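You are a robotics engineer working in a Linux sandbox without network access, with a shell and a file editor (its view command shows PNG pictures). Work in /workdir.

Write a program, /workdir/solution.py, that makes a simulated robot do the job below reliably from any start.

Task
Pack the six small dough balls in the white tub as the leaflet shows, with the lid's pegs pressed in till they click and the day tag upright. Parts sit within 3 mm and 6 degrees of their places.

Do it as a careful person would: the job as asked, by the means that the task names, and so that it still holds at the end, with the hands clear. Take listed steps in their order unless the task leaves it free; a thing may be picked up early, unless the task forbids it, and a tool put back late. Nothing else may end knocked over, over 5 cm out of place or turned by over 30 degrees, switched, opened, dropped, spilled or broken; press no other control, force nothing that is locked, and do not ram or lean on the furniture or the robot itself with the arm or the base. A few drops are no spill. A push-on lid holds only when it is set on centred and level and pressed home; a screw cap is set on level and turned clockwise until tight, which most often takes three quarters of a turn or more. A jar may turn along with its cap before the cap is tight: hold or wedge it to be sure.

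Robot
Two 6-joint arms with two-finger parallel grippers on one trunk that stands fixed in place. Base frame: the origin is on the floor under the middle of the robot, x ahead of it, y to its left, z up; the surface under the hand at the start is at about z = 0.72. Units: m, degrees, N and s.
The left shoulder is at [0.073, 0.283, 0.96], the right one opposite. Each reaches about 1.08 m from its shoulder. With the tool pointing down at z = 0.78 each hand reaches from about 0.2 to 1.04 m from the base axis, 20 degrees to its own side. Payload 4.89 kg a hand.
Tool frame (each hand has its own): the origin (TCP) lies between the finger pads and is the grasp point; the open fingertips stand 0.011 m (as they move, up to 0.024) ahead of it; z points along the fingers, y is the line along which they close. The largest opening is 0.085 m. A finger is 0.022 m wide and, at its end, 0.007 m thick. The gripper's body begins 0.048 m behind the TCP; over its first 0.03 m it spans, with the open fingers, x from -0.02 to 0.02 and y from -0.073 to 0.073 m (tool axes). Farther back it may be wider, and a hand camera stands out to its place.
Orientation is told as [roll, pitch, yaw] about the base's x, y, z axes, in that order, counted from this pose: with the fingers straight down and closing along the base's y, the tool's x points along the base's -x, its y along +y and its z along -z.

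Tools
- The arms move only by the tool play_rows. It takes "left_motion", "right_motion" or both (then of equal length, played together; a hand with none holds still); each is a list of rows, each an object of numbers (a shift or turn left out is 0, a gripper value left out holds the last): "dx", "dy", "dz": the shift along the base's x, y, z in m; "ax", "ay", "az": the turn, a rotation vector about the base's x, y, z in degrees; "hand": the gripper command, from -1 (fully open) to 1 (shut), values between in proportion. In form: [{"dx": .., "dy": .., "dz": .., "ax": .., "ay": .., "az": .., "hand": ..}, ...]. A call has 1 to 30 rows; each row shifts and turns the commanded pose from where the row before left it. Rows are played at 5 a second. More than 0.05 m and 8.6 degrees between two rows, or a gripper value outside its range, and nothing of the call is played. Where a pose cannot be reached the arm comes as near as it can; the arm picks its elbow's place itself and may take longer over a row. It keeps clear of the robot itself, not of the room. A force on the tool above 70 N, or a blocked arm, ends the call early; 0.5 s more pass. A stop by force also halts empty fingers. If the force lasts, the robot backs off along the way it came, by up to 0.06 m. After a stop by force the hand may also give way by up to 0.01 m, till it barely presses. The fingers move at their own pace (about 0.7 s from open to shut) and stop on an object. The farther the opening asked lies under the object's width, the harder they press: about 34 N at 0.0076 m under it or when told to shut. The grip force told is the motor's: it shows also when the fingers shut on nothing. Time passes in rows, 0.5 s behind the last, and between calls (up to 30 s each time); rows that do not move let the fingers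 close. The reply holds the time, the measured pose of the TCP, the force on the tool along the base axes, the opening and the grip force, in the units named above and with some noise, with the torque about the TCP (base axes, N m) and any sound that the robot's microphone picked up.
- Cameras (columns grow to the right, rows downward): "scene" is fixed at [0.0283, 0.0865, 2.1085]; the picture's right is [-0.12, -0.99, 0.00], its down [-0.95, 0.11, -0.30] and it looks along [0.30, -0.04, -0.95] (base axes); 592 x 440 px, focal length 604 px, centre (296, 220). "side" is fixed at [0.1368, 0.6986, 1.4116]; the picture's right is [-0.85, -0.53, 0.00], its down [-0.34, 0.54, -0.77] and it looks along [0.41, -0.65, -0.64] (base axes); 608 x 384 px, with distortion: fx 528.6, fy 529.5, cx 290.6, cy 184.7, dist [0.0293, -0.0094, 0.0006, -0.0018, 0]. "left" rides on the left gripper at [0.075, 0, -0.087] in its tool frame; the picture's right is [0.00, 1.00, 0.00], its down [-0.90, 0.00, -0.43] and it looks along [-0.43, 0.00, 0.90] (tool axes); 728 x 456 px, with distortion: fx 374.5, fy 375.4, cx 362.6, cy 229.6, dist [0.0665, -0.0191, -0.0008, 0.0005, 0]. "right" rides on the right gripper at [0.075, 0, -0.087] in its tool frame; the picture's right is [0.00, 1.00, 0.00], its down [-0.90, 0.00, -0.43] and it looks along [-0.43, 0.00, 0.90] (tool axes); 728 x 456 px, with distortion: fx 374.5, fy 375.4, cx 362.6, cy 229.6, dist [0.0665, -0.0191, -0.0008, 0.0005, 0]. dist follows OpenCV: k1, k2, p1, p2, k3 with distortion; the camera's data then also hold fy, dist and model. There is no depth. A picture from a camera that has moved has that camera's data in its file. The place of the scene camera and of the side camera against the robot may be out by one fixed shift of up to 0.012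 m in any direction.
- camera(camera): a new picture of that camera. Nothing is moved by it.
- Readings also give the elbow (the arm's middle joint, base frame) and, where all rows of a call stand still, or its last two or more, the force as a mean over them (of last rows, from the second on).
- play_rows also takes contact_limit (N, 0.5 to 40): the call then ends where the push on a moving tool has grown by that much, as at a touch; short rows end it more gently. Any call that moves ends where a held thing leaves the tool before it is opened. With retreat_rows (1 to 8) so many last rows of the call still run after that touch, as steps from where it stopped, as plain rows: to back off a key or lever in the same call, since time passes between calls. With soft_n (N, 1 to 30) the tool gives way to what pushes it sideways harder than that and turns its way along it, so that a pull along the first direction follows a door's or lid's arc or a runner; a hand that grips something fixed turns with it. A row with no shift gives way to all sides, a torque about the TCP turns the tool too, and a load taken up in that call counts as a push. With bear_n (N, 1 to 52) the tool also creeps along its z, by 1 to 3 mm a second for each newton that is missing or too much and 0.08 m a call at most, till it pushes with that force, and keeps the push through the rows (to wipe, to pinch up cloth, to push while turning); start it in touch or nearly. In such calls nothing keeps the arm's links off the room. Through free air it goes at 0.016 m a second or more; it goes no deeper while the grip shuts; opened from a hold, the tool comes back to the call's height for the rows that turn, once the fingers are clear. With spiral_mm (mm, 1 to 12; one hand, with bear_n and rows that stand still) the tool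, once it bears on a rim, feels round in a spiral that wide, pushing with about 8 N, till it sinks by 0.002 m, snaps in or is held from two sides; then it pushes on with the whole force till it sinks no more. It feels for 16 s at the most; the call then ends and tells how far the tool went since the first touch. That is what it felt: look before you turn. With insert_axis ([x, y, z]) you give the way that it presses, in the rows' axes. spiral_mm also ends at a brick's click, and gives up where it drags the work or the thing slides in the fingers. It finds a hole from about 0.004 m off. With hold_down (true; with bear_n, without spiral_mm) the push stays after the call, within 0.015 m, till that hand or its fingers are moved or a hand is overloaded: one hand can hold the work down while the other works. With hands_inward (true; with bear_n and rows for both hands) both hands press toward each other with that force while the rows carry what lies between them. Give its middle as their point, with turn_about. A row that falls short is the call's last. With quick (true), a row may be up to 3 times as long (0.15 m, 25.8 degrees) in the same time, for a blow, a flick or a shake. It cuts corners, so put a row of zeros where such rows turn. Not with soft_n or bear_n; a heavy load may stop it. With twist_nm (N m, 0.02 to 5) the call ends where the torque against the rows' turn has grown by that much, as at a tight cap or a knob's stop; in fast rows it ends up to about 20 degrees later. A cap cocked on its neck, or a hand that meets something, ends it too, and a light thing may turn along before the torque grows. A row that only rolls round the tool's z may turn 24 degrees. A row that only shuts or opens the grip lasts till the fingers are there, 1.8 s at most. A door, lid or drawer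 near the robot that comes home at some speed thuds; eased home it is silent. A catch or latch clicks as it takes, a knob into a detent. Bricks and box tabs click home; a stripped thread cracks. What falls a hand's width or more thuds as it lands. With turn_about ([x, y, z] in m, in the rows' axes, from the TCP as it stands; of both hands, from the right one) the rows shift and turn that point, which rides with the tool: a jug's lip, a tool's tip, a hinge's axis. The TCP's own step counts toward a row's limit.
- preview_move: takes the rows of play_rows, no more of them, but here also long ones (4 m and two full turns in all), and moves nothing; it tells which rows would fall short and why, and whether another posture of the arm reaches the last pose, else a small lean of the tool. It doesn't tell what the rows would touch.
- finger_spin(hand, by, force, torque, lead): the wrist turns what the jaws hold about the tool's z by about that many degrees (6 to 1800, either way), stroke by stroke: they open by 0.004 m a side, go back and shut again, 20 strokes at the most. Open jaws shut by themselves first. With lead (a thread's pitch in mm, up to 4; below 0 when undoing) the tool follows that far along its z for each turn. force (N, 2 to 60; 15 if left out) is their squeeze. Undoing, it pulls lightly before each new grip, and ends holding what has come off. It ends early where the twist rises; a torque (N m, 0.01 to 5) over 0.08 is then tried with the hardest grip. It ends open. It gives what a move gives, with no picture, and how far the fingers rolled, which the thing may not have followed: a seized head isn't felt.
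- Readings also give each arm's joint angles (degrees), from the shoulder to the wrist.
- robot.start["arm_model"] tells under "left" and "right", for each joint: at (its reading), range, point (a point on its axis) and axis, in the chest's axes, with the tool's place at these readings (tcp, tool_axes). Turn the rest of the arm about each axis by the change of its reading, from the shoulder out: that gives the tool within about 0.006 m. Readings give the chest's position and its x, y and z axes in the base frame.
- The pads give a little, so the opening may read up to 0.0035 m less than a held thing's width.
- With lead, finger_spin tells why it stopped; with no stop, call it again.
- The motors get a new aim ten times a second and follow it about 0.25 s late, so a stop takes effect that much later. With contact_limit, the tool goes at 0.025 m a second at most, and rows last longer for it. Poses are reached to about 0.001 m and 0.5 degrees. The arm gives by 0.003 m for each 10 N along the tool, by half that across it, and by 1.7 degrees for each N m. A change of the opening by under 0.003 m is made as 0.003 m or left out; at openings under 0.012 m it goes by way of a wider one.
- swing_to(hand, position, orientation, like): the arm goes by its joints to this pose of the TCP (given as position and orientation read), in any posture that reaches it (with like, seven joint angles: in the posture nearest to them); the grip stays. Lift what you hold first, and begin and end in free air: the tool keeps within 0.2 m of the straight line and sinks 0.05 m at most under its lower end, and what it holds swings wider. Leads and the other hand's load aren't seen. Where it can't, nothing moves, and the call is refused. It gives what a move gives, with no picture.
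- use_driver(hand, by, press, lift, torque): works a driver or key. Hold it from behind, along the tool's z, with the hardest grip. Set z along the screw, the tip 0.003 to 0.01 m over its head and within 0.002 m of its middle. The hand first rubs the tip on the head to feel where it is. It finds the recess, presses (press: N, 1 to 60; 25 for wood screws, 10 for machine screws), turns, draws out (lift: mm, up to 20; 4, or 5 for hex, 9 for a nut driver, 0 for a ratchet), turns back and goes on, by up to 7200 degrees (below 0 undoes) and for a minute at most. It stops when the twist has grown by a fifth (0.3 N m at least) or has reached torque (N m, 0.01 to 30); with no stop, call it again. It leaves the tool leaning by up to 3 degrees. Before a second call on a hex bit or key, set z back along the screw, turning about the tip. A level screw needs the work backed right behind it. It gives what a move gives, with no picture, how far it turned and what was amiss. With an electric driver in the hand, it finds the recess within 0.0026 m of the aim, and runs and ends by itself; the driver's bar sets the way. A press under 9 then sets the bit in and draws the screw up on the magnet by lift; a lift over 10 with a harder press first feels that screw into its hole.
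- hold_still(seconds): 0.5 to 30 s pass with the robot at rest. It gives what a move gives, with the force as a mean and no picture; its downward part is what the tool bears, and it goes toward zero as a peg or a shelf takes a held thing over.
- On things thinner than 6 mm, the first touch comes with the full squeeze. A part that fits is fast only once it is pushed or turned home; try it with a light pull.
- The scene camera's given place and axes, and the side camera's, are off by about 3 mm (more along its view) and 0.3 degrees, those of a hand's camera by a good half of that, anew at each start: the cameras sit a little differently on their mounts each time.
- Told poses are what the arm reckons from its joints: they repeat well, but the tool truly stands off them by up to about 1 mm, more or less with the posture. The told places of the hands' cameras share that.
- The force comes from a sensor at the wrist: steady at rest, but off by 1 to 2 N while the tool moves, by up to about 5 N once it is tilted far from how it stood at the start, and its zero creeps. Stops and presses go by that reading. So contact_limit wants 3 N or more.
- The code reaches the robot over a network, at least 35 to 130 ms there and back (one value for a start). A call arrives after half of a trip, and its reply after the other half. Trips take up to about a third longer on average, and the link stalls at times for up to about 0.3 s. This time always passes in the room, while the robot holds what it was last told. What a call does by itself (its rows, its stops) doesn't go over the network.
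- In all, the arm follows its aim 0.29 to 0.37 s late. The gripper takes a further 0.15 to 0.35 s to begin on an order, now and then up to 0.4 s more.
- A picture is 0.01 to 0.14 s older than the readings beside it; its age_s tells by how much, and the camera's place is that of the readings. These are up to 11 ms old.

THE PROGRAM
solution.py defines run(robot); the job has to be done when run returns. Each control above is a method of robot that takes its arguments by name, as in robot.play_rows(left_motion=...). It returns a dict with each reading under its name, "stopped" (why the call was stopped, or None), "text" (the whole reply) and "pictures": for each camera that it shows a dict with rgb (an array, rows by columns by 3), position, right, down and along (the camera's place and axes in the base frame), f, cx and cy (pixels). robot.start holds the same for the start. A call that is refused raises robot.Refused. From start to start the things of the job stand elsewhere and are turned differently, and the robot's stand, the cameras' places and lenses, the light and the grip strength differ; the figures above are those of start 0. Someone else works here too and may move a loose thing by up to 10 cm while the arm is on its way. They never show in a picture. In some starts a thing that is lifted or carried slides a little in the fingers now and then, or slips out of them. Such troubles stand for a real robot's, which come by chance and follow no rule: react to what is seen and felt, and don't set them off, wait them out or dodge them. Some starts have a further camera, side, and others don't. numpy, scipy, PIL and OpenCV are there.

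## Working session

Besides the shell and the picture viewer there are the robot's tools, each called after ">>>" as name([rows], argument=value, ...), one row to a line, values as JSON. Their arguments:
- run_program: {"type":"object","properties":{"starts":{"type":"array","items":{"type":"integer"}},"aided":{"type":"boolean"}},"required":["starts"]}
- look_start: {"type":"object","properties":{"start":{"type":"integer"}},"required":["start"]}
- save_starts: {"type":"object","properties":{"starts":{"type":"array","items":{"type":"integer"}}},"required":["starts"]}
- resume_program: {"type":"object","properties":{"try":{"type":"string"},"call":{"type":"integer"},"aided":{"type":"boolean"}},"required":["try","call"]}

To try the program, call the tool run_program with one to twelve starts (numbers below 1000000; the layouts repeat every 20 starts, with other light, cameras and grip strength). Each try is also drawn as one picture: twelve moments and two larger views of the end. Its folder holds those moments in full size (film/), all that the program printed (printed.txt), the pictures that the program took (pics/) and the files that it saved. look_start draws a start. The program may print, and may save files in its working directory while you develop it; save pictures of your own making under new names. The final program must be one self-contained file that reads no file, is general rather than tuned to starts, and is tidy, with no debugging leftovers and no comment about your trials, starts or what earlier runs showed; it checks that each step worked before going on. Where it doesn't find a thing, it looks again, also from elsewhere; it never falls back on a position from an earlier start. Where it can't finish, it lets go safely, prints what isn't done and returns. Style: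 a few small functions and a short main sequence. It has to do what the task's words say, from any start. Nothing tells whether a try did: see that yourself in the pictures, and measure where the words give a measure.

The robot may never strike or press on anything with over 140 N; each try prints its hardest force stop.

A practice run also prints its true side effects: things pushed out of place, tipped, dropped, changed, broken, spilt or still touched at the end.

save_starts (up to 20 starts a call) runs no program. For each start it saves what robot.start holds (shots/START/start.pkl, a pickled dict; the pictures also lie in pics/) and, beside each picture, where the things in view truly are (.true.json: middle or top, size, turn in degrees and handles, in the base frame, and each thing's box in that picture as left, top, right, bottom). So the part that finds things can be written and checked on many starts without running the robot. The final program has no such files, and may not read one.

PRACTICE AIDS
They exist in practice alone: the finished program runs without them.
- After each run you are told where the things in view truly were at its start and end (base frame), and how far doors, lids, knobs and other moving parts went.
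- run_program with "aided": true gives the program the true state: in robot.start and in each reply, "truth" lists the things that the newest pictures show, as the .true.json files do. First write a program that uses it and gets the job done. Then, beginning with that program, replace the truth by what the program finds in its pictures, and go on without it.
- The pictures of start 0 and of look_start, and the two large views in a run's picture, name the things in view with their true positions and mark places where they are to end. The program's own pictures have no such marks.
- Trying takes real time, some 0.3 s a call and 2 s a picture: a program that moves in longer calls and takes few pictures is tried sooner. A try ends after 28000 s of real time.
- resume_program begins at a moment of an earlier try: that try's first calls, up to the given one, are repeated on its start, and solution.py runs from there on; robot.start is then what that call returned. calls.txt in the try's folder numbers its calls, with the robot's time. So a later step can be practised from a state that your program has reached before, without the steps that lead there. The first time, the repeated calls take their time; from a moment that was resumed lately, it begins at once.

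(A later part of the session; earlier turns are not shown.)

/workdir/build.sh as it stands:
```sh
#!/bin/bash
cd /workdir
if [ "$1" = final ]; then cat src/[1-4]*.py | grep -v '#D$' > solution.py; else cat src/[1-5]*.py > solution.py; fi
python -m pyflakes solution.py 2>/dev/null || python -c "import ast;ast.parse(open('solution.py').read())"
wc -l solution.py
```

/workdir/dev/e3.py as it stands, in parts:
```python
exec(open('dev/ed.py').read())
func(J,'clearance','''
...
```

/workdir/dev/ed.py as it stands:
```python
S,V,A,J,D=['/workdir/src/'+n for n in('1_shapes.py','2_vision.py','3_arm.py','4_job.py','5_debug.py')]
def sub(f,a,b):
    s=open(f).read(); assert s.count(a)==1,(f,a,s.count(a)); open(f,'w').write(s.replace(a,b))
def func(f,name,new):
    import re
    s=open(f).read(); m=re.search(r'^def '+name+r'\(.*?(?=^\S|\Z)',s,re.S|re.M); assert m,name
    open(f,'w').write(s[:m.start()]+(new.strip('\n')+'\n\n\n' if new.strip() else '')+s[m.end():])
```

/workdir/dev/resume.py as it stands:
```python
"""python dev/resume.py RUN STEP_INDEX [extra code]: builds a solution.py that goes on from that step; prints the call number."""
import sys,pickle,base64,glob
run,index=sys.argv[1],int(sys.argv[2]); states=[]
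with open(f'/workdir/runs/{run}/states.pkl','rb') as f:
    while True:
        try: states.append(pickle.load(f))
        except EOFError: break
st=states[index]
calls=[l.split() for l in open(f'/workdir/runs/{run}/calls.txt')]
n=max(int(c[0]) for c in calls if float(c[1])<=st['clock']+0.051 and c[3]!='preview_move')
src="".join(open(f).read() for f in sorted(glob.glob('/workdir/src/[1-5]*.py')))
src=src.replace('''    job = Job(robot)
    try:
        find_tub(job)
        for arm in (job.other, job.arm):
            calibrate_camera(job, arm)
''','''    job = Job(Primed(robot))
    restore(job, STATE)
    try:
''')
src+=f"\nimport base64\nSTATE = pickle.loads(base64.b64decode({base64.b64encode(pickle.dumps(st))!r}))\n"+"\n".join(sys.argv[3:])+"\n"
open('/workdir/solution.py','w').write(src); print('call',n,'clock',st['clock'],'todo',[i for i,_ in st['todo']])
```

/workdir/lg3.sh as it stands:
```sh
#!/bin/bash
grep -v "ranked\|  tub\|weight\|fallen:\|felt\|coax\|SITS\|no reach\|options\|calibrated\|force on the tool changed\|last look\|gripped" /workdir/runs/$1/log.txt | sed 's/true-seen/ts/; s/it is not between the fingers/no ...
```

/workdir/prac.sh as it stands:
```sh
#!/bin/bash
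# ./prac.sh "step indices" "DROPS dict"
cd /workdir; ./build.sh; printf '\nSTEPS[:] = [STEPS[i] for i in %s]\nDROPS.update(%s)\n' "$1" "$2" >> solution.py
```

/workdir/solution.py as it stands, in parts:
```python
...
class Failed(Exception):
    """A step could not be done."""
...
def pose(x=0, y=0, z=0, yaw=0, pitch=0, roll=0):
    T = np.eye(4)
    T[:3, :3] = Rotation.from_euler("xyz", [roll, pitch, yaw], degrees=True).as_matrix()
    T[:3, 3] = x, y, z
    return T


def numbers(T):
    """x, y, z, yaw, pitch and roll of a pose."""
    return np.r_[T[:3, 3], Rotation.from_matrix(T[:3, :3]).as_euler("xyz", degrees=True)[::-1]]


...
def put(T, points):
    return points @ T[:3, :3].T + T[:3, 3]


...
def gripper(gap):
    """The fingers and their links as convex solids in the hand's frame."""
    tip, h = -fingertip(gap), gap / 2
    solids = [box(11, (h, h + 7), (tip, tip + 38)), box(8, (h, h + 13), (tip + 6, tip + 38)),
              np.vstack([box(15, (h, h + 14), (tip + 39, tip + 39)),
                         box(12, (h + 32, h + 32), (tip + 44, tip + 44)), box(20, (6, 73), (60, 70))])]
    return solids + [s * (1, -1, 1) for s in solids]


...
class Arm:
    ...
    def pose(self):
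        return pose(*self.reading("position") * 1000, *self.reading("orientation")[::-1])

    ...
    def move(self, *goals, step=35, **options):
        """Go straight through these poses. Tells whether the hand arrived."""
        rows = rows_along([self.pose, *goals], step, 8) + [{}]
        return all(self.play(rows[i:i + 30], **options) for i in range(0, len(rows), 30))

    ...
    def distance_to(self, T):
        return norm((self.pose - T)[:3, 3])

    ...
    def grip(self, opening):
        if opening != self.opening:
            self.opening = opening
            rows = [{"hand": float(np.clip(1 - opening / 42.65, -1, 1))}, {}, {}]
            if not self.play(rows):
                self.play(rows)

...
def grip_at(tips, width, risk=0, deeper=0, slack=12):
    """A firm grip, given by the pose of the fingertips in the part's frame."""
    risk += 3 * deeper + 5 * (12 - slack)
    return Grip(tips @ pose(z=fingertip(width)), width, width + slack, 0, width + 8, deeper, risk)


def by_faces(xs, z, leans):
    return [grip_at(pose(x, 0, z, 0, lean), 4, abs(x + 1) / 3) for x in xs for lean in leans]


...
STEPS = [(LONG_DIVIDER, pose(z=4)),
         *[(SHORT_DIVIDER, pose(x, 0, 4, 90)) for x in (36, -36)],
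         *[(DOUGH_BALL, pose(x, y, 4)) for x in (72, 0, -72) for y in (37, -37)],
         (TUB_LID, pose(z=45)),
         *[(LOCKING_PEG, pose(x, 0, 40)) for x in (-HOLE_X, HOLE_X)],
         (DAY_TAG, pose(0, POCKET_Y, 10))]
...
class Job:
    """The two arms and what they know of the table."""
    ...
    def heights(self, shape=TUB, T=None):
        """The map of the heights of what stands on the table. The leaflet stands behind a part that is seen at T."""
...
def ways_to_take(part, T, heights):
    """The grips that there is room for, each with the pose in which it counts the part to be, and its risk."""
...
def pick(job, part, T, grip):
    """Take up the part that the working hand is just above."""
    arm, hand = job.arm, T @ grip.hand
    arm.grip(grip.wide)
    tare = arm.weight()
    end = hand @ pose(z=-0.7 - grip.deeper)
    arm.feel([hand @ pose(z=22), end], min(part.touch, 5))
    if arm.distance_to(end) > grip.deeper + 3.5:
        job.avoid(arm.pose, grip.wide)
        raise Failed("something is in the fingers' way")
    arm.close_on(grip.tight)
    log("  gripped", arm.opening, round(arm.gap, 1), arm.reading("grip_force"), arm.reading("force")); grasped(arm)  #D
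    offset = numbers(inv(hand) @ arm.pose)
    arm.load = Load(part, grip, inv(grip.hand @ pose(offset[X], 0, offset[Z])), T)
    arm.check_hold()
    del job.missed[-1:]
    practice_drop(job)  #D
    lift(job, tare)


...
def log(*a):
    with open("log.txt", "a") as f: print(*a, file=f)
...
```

View /workdir/dev/w2.png

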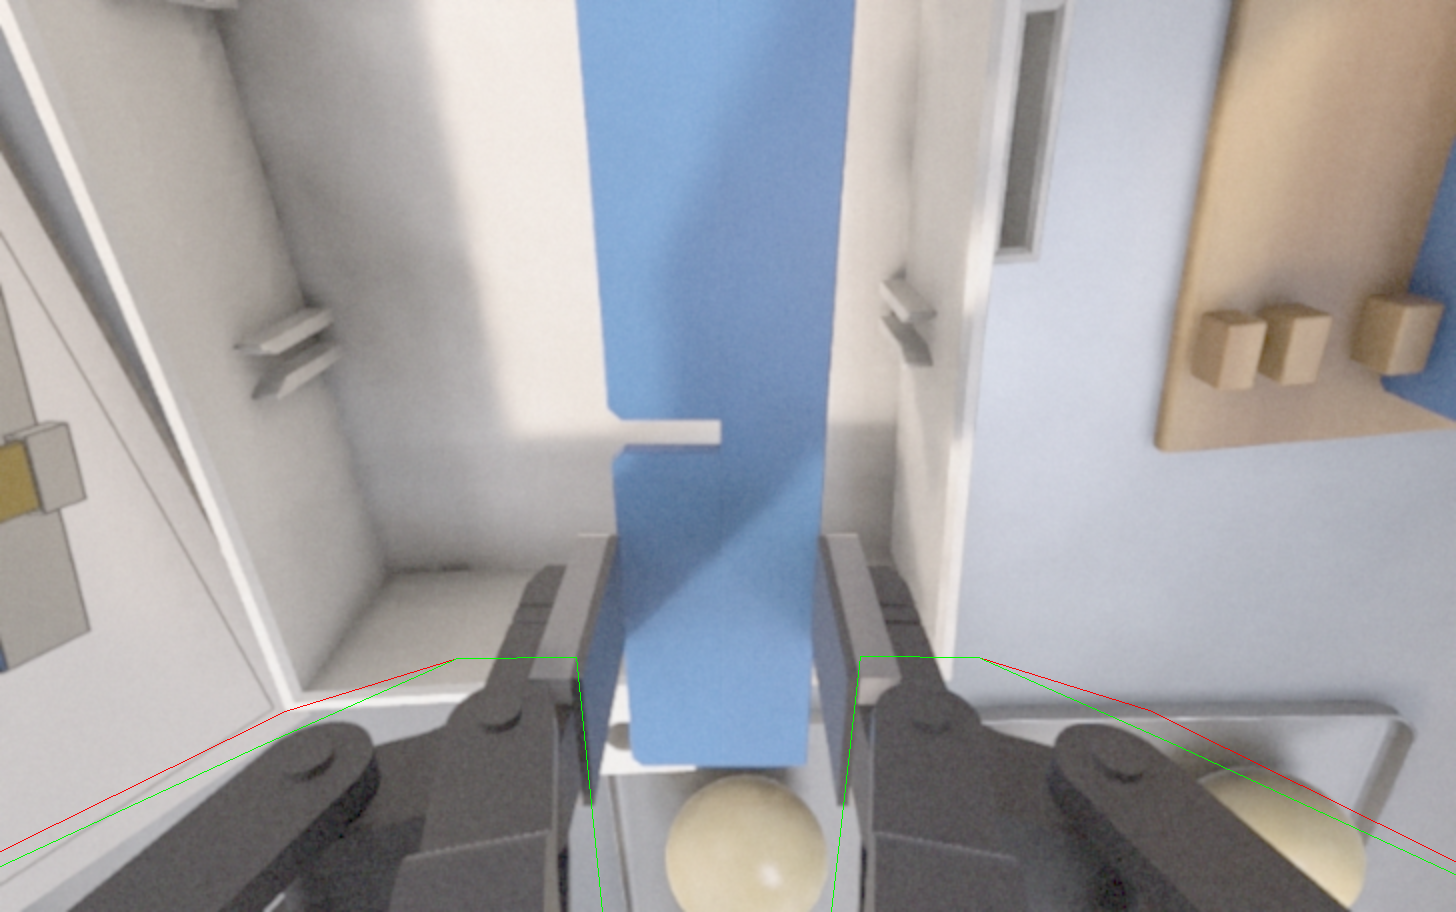

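```bash
cd /workdir; python - <<'EOF'
exec(open('dev/ed.py').read())
sub(S,"(tip + 44, tip + 44)","(tip + 49, tip + 49)")
sub(J,'''        raise Failed("something is in the fingers' way")
''','''        raise Failed("something is in the fingers' way")
    if arm.distance_to(end) > 5:  # a link may rest on the tub's rim: with the fingers closer, they sink further
        arm.grip(grip.width + 1)
        arm.move(end, step=2, contact_limit=5)
        log("  caged", round(arm.gap, 1), round(arm.distance_to(end), 1))  #D
''')
EOF
./build.sh; printf '\nSTEPS[:] = STEPS[:3]\n' >> solution.py
```

```text
1606 solution.py
```

>>> resume_program(try="runs/041_start300", call=81)

```text
start 300: the program ran to its end; ended at 616 s after 289 calls; force stops 0; side effects: none; picture: runs/045_start300/film.png
truly, at the start (base frame, m): white dough tub middle [0.534, -0.037, 0.746], turned -93.0 degrees; long divider middle [0.393, -0.035, 0.743], turned -91.0 degrees; short divider middle [0.357, -0.034, 0.743], turned -91.0 degrees; short divider middle [0.321, -0.034, 0.743], turned -91.0 degrees; small dough ball middle [0.374, 0.264, 0.741], turned 86.0 degrees; small dough ball middle [0.369, 0.184, 0.741], turned 136.0 degrees; small dough ball middle [0.454, 0.258, 0.741], turned -174.0 degrees; small dough ball middle [0.449, 0.178, 0.741], turned -124.0 degrees; small dough ball middle [0.534, 0.253, 0.741], turned -74.0 degrees; small dough ball middle [0.528, 0.173, 0.741], turned -24.0 degrees; blue tub lid middle [0.48, -0.286, 0.736], turned -2.0 degrees; yellow day tag middle [0.286, -0.299, 0.748], turned -86.0 degrees; red locking peg middle [0.279, -0.202, 0.741], turned 94.0 degrees; red locking peg middle [0.282, -0.245, 0.741], turned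 94.0 degrees; oiled steel tray middle [0.451, 0.218, 0.724], turned -94.0 degrees; leaflet middle [0.783, -0.092, 0.841], turned -87.0 degrees
truly, at the end (base frame, m): white dough tub middle [0.534, -0.036, 0.746], turned -93.0 degrees; long divider middle [0.543, -0.037, 0.741], turned -93.0 degrees; short divider middle [0.357, -0.034, 0.743], turned -91.0 degrees; short divider middle [0.346, -0.039, 0.75], turned -96.0 degrees; small dough ball middle [0.374, 0.264, 0.741], turned 86.0 degrees; small dough ball middle [0.369, 0.184, 0.741], turned 136.0 degrees; small dough ball middle [0.454, 0.258, 0.741], turned -174.0 degrees; small dough ball middle [0.449, 0.178, 0.741], turned -124.0 degrees; small dough ball middle [0.534, 0.253, 0.741], turned -74.0 degrees; small dough ball middle [0.528, 0.173, 0.741], turned -24.0 degrees; blue tub lid middle [0.48, -0.286, 0.736], turned -2.0 degrees; yellow day tag middle [0.286, -0.299, 0.748], turned -86.0 degrees; red locking peg middle [0.279, -0.202, 0.741], turned 94.0 degrees; red locking peg middle [0.282, -0.245, 0.741], turned 94.0 degrees; brown takeaway box left back ear middle [0.417, -0.639, 0.721], turned to 0.0 degrees (shut 90.0, open 0.0); brown takeaway box left lid wing middle [0.428, -0.532, 0.721], turned to 0.0 degrees (shut 90.0, open 0.0)
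truly, parts that move: brown takeaway box left back ear turns from 90 (shut) to 0 (open) degrees: 0 at the start, 0 to 0 on the way, 0 at the end; brown takeaway box back wall turns from 90 (shut) to 0 (open) degrees: -0 at the start, -0 to -0 on the way, -0 at the end; brown takeaway box left lid wing turns from 90 (shut) to 0 (open) degrees: 0 at the start, 0 to 0 on the way, 0 at the end; brown takeaway box lid flap turns from 90 (shut) to 0 (open) degrees: 0 at the start, 0 to 0 on the way, 0 at the end; brown takeaway box lid turns from 90 (shut) to 0 (open) degrees: 0 at the start, 0 to 0 on the way, 0 at the end
long divider: it is not between the fingers; looking again
short divider: it is not between the fingers; looking again
Stopped: the short divider doesn't get to its place. Not in place: short divider, short divider
```

```bash
cd /workdir; ./lg3.sh 045_start300 . 70 170
```

```text
STEP long divider 216.1
 SURVEY long divider [525. -40.]
  inspect long divider [496.3 -35.2 726.4 83.6 0 90] FREE 0.86 
  caged 35.2 5.5
FAILED not held [518 8 752 84 0 0] 271.4 | since grasp 0.0 s 0 mm
 SURVEY long divider [518.   8.]
  inspect long divider [496.6 -35.1 725.9 -96.5 0 -90] FREE 0.87 
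  caged 34.5 4.8
  in hand 1.4 [ 1.4 -0.   0.1] -0.1 0.82 
    depth [-0.5  1.4 -1. ] False
  inspect long divider [544.3 -36.6 724 -93 0 0] level 0.66 
STEP short divider 397.7
 SURVEY short divider [ 376. -275.]
 SURVEY short divider [ 584. -283.]
 SURVEY short divider [480   0]
 SURVEY short divider [660   0]
 SURVEY short divider [300   0]
  inspect short divider [321.2 -34.8 726 -90.7 0 0] level 0.63 
    ! right row 5 (right hand): SLIP [] [386.3 -60.3 830.5 58.9 -1.7 -0.1] [-1.  -0.7 -0.5] 0.0
FAILED not held [386 -60 830 59 -2 0] 490.0 | since grasp 7.0 s 131 mm
 SURVEY short divider [386. -60.]
  inspect short divider [345.8 -38.2 732.6 84.3 -5 -0.5] FREE 0.76 
NOROOM [346 -38 733 84 -5 -1]
  inspect short divider [357.3 -34.8 726 -90.8 0 0] level 0.9 
NOROOM [357 -35 726 -91 0 0]
  inspect short divider [346 -38.1 732.4 84.3 -4.8 -0.7] FREE 0.67 
NOROOM [346 -38 732 84 -5 -1]
  inspect short divider [357.1 -34.3 726 -90.9 0 0] level 0.93 
NOROOM [357 -34 726 -91 0 0]
  inspect short divider [345.8 -37.8 732.6 -95.7 4.9 0.2] FREE 0.67 
NOROOM [346 -38 733 -96 5 0]
  inspect short divider [357.1 -34.9 726 -90.9 0 0] level 0.89 
NOROOM [357 -35 726 -91 0 0]
  inspect short divider [345.9 -38 732.5 84.3 -4.9 -0.5] FREE 0.74 
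NOROOM [346 -38 732 84 -5 0]
  inspect short divider [357.2 -34.7 726 -90.9 0 0] level 0.82 
NOROOM [357 -35 726 -91 0 0]
  inspect short divider [345.7 -38.2 732.6 84.3 -5 -0.4] FREE 0.67 
NOROOM [346 -38 733 84 -5 0]
  inspect short divider [357.4 -34.8 726 -90.8 0 0] level 0.88 
NOROOM [357 -35 726 -91 0 0]
  inspect short divider [345.6 -38.1 732.7 84.2 -5.2 -0.1] FREE 0.67 
NOROOM [346 -38 733 84 -5 0]
  inspect short divider [357.2 -34.8 726 -90.9 0 0] level 0.93 
NOROOM [357 -35 726 -91 0 0]
  inspect short divider [346.2 -38.1 732.2 84.4 -4.7 -1.2] FREE 0.77 
NOROOM [346 -38 732 84 -5 -1]
  inspect short divider [357 -34.3 726 -90.9 0 0] level 0.93 
```

View /workdir/runs/045_start300/film.png

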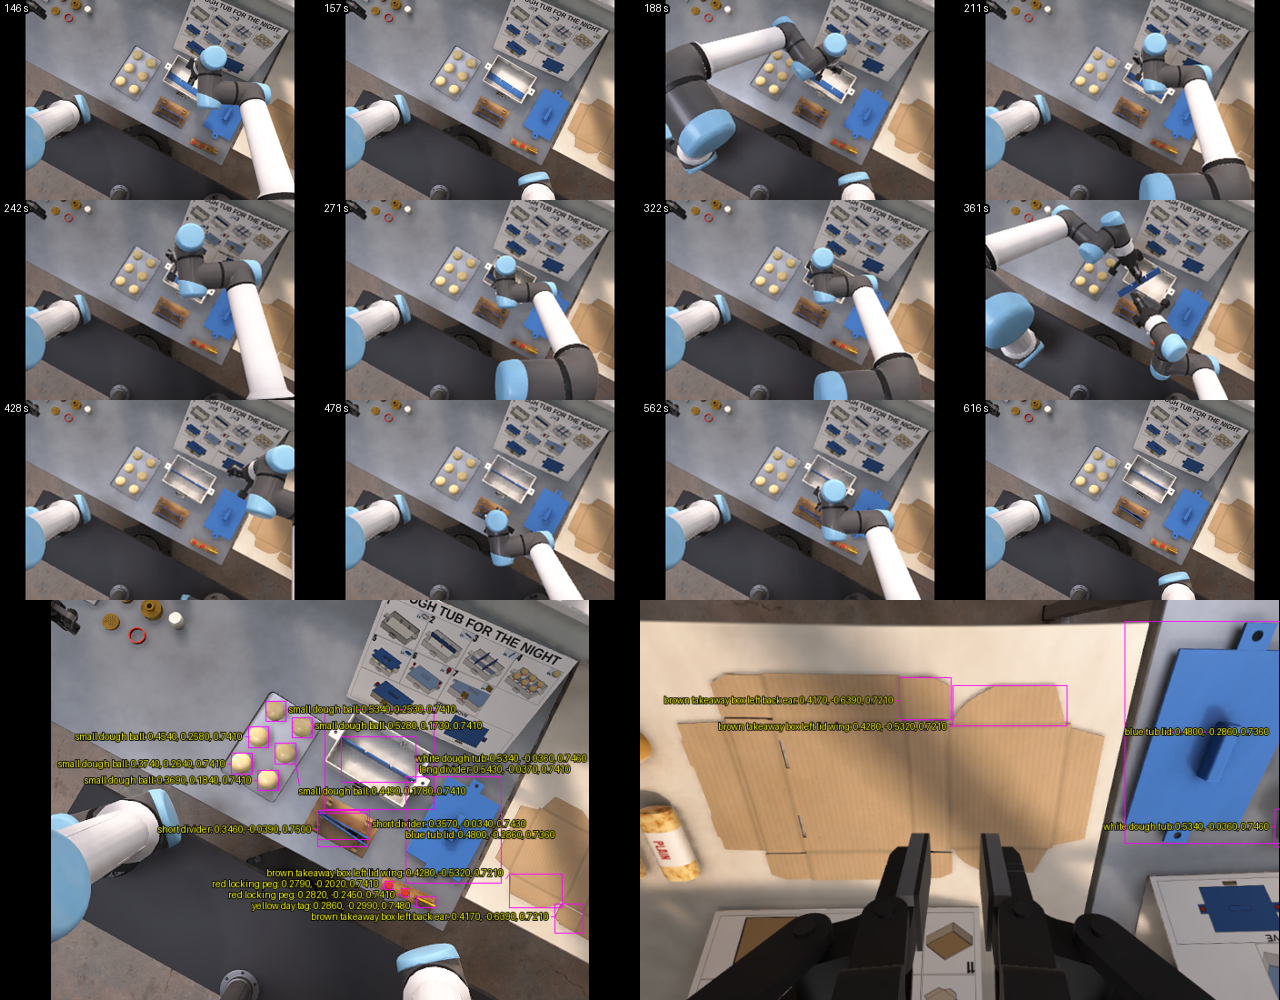

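```bash
cd /workdir; python - <<'EOF'
exec(open('dev/ed.py').read())
sub(J,'''    return [grip_at(pose(x, 0, z, 0, lean), 4, abs(x + 1) / 3) for x in xs for lean in leans]
''','''    """Grips on a thin part's faces, also narrow and shallow ones for where it stands close to something."""
    return [grip_at(pose(x, 0, z, 0, lean) @ pose(z=back), 4, abs(x + 1) / 3 + back, 0, slack)
            for x in xs for lean in leans for back, slack in ((0, 12), (0, 5), (12, 5))]
''')
EOF
python dev/resume.py 045_start300 1 'STOP[0] = 0'; awk '$2>485 && $2<495' runs/045_start300/calls.txt; head -3 runs/045_start300/calls.txt; tail -3 solution.py | cut -c1-100
```

```text
call 215 clock 397.7 todo [1, 1]
275 485.6 s hold_still
276 486.7 s hold_still
277 488.4 s play_rows
278 490.0 s play_rows
279 491.7 s play_rows
280 493.4 s play_rows
281 493.5 s preview_move
1 1.4 s play_rows
2 4.9 s play_rows
3 6.3 s play_rows
import base64
STATE = pickle.loads(base64.b64decode(b'gASVHAYAAAAAAAB9lCiMBWNsb2NrlEdAeNszMzMzM4wDdHVilIwWbnVtcHku
STOP[0] = 0
```

>>> resume_program(try="runs/045_start300", call=280)

```text
start 300: the program ran to its end; ended at 655 s after 97 calls; force stops 0; side effects: none; picture: runs/046_start300/film.png
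truly, at the start (base frame, m): white dough tub middle [0.534, -0.037, 0.746], turned -93.0 degrees; long divider middle [0.393, -0.035, 0.743], turned -91.0 degrees; short divider middle [0.357, -0.034, 0.743], turned -91.0 degrees; short divider middle [0.321, -0.034, 0.743], turned -91.0 degrees; small dough ball middle [0.374, 0.264, 0.741], turned 86.0 degrees; small dough ball middle [0.369, 0.184, 0.741], turned 136.0 degrees; small dough ball middle [0.454, 0.258, 0.741], turned -174.0 degrees; small dough ball middle [0.449, 0.178, 0.741], turned -124.0 degrees; small dough ball middle [0.534, 0.253, 0.741], turned -74.0 degrees; small dough ball middle [0.528, 0.173, 0.741], turned -24.0 degrees; blue tub lid middle [0.48, -0.286, 0.736], turned -2.0 degrees; yellow day tag middle [0.286, -0.299, 0.748], turned -86.0 degrees; red locking peg middle [0.279, -0.202, 0.741], turned 94.0 degrees; red locking peg middle [0.282, -0.245, 0.741], turned 94.0 degrees; oiled steel tray middle [0.451, 0.218, 0.724], turned -94.0 degrees; leaflet middle [0.783, -0.092, 0.841], turned -87.0 degrees
truly, at the end (base frame, m): white dough tub middle [0.532, -0.036, 0.746], turned -93.0 degrees; long divider middle [0.541, -0.037, 0.741], turned -93.0 degrees; short divider middle [0.543, 0.0, 0.741], turned 176.0 degrees; short divider middle [0.539, -0.073, 0.741], turned 177.0 degrees; small dough ball middle [0.374, 0.264, 0.741], turned 86.0 degrees; small dough ball middle [0.369, 0.184, 0.741], turned 136.0 degrees; small dough ball middle [0.454, 0.258, 0.741], turned -174.0 degrees; small dough ball middle [0.449, 0.178, 0.741], turned -124.0 degrees; small dough ball middle [0.534, 0.253, 0.741], turned -74.0 degrees; small dough ball middle [0.528, 0.173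, 0.741], turned -24.0 degrees; blue tub lid middle [0.48, -0.286, 0.736], turned -2.0 degrees; yellow day tag middle [0.286, -0.299, 0.748], turned -86.0 degrees; red locking peg middle [0.279, -0.202, 0.741], turned 94.0 degrees; red locking peg middle [0.282, -0.245, 0.741], turned 94.0 degrees; brown takeaway box left back ear middle [0.417, -0.639, 0.721], turned to 0.0 degrees (shut 90.0, open 0.0); brown takeaway box left lid wing middle [0.428, -0.532, 0.721], turned to 0.0 degrees (shut 90.0, open 0.0)
truly, parts that move: brown takeaway box left back ear turns from 90 (shut) to 0 (open) degrees: 0 at the start, 0 to 0 on the way, 0 at the end; brown takeaway box back wall turns from 90 (shut) to 0 (open) degrees: -0 at the start, -0 to -0 on the way, -0 at the end; brown takeaway box lid flap turns from 90 (shut) to 0 (open) degrees: 0 at the start, 0 to 0 on the way, 0 at the end; brown takeaway box lid turns from 90 (shut) to 0 (open) degrees: 0 at the start, 0 to 0 on the way, 0 at the end; brown takeaway box left lid wing turns from 90 (shut) to 0 (open) degrees: 0 at the start, 0 to 0 on the way, 0 at the end
The tub is packed.
```

```bash
cd /workdir; ./lg3.sh 046_start300 . 40 170; cp -r src dev/src_v11; ls runs | tail -3
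```

```text
STEP short divider 496.1
 SURVEY short divider [ 376. -275.]
  inspect short divider [563 -75.8 751 -4.9 -22.6 0.7] FREE 0.84 
    depth [-0.9  0.2 14.3] False
  inspect short divider [538.5 -73.2 724 -3.4 0 0] level 0.97 
STEP short divider 568.9
 SURVEY short divider [ 448. -207.]
  inspect short divider [357 -34.3 726.7 89.2 0 0] FREE 0.65 
    depth [-1.2  0.7  0.5] False
  inspect short divider [541.8 -0.9 724 -3.8 0 0] level 0.91 
044_start300
045_start300
046_start300
```

```bash
cd /workdir; ./build.sh final; cat > dev/w3.py <<'EOF'
import importlib.util,numpy as np,time
spec=importlib.util.spec_from_file_location('s','/workdir/solution.py'); s=importlib.util.module_from_spec(spec); spec.loader.exec_module(s)
job=s.Job.__new__(s.Job); job.tub=s.pose(543,-38,720,-93); job.seated=[s.STEPS[0]]
A,B=s.pose(345.8,-38.2,732.6,84.3,-5,-0.5),s.pose(357.3,-34.8,726,-90.8)
job.fixtures=[s.put(T,x) for T in (B,s.pose(321,-34.8,726,-90.7),s.pose(393,-35,726,-91)) for x in s.RACK]
for T,O in ((A,B),(B,A)):
    job.loose=[(s.SHORT_DIVIDER,O)]; t=time.time()
    w=list(s.ways_to_take(s.SHORT_DIVIDER,T,job.heights(s.SHORT,T)))
    print(len(w),round(time.time()-t,1),[(s.numbers(g.hand).round().tolist(),g.wide,round(r)) for g,P,r in w][:6])
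EOF
python dev/w3.py; ./prac.sh "range(3)" '{"long divider": (1, 1), "short divider": (1, 1), "seed": 7}'
```

```text
1477 solution.py
10 0.1 [([-20.0, 0.0, 50.0, 0.0, 0.0, 0.0], 9, 53), ([20.0, 0.0, 50.0, 0.0, 0.0, 0.0], 9, 54), ([-35.0, 0.0, 50.0, 0.0, 0.0, 0.0], 9, 58), ([35.0, 0.0, 50.0, 0.0, 0.0, 0.0], 9, 59), ([-49.0, 0.0, 50.0, 0.0, 0.0, 0.0], 9, 63), ([-49.0, 0.0, 50.0, 0.0, 0.0, 0.0], 9, 63)]
0 0.1 []
1608 solution.py
```

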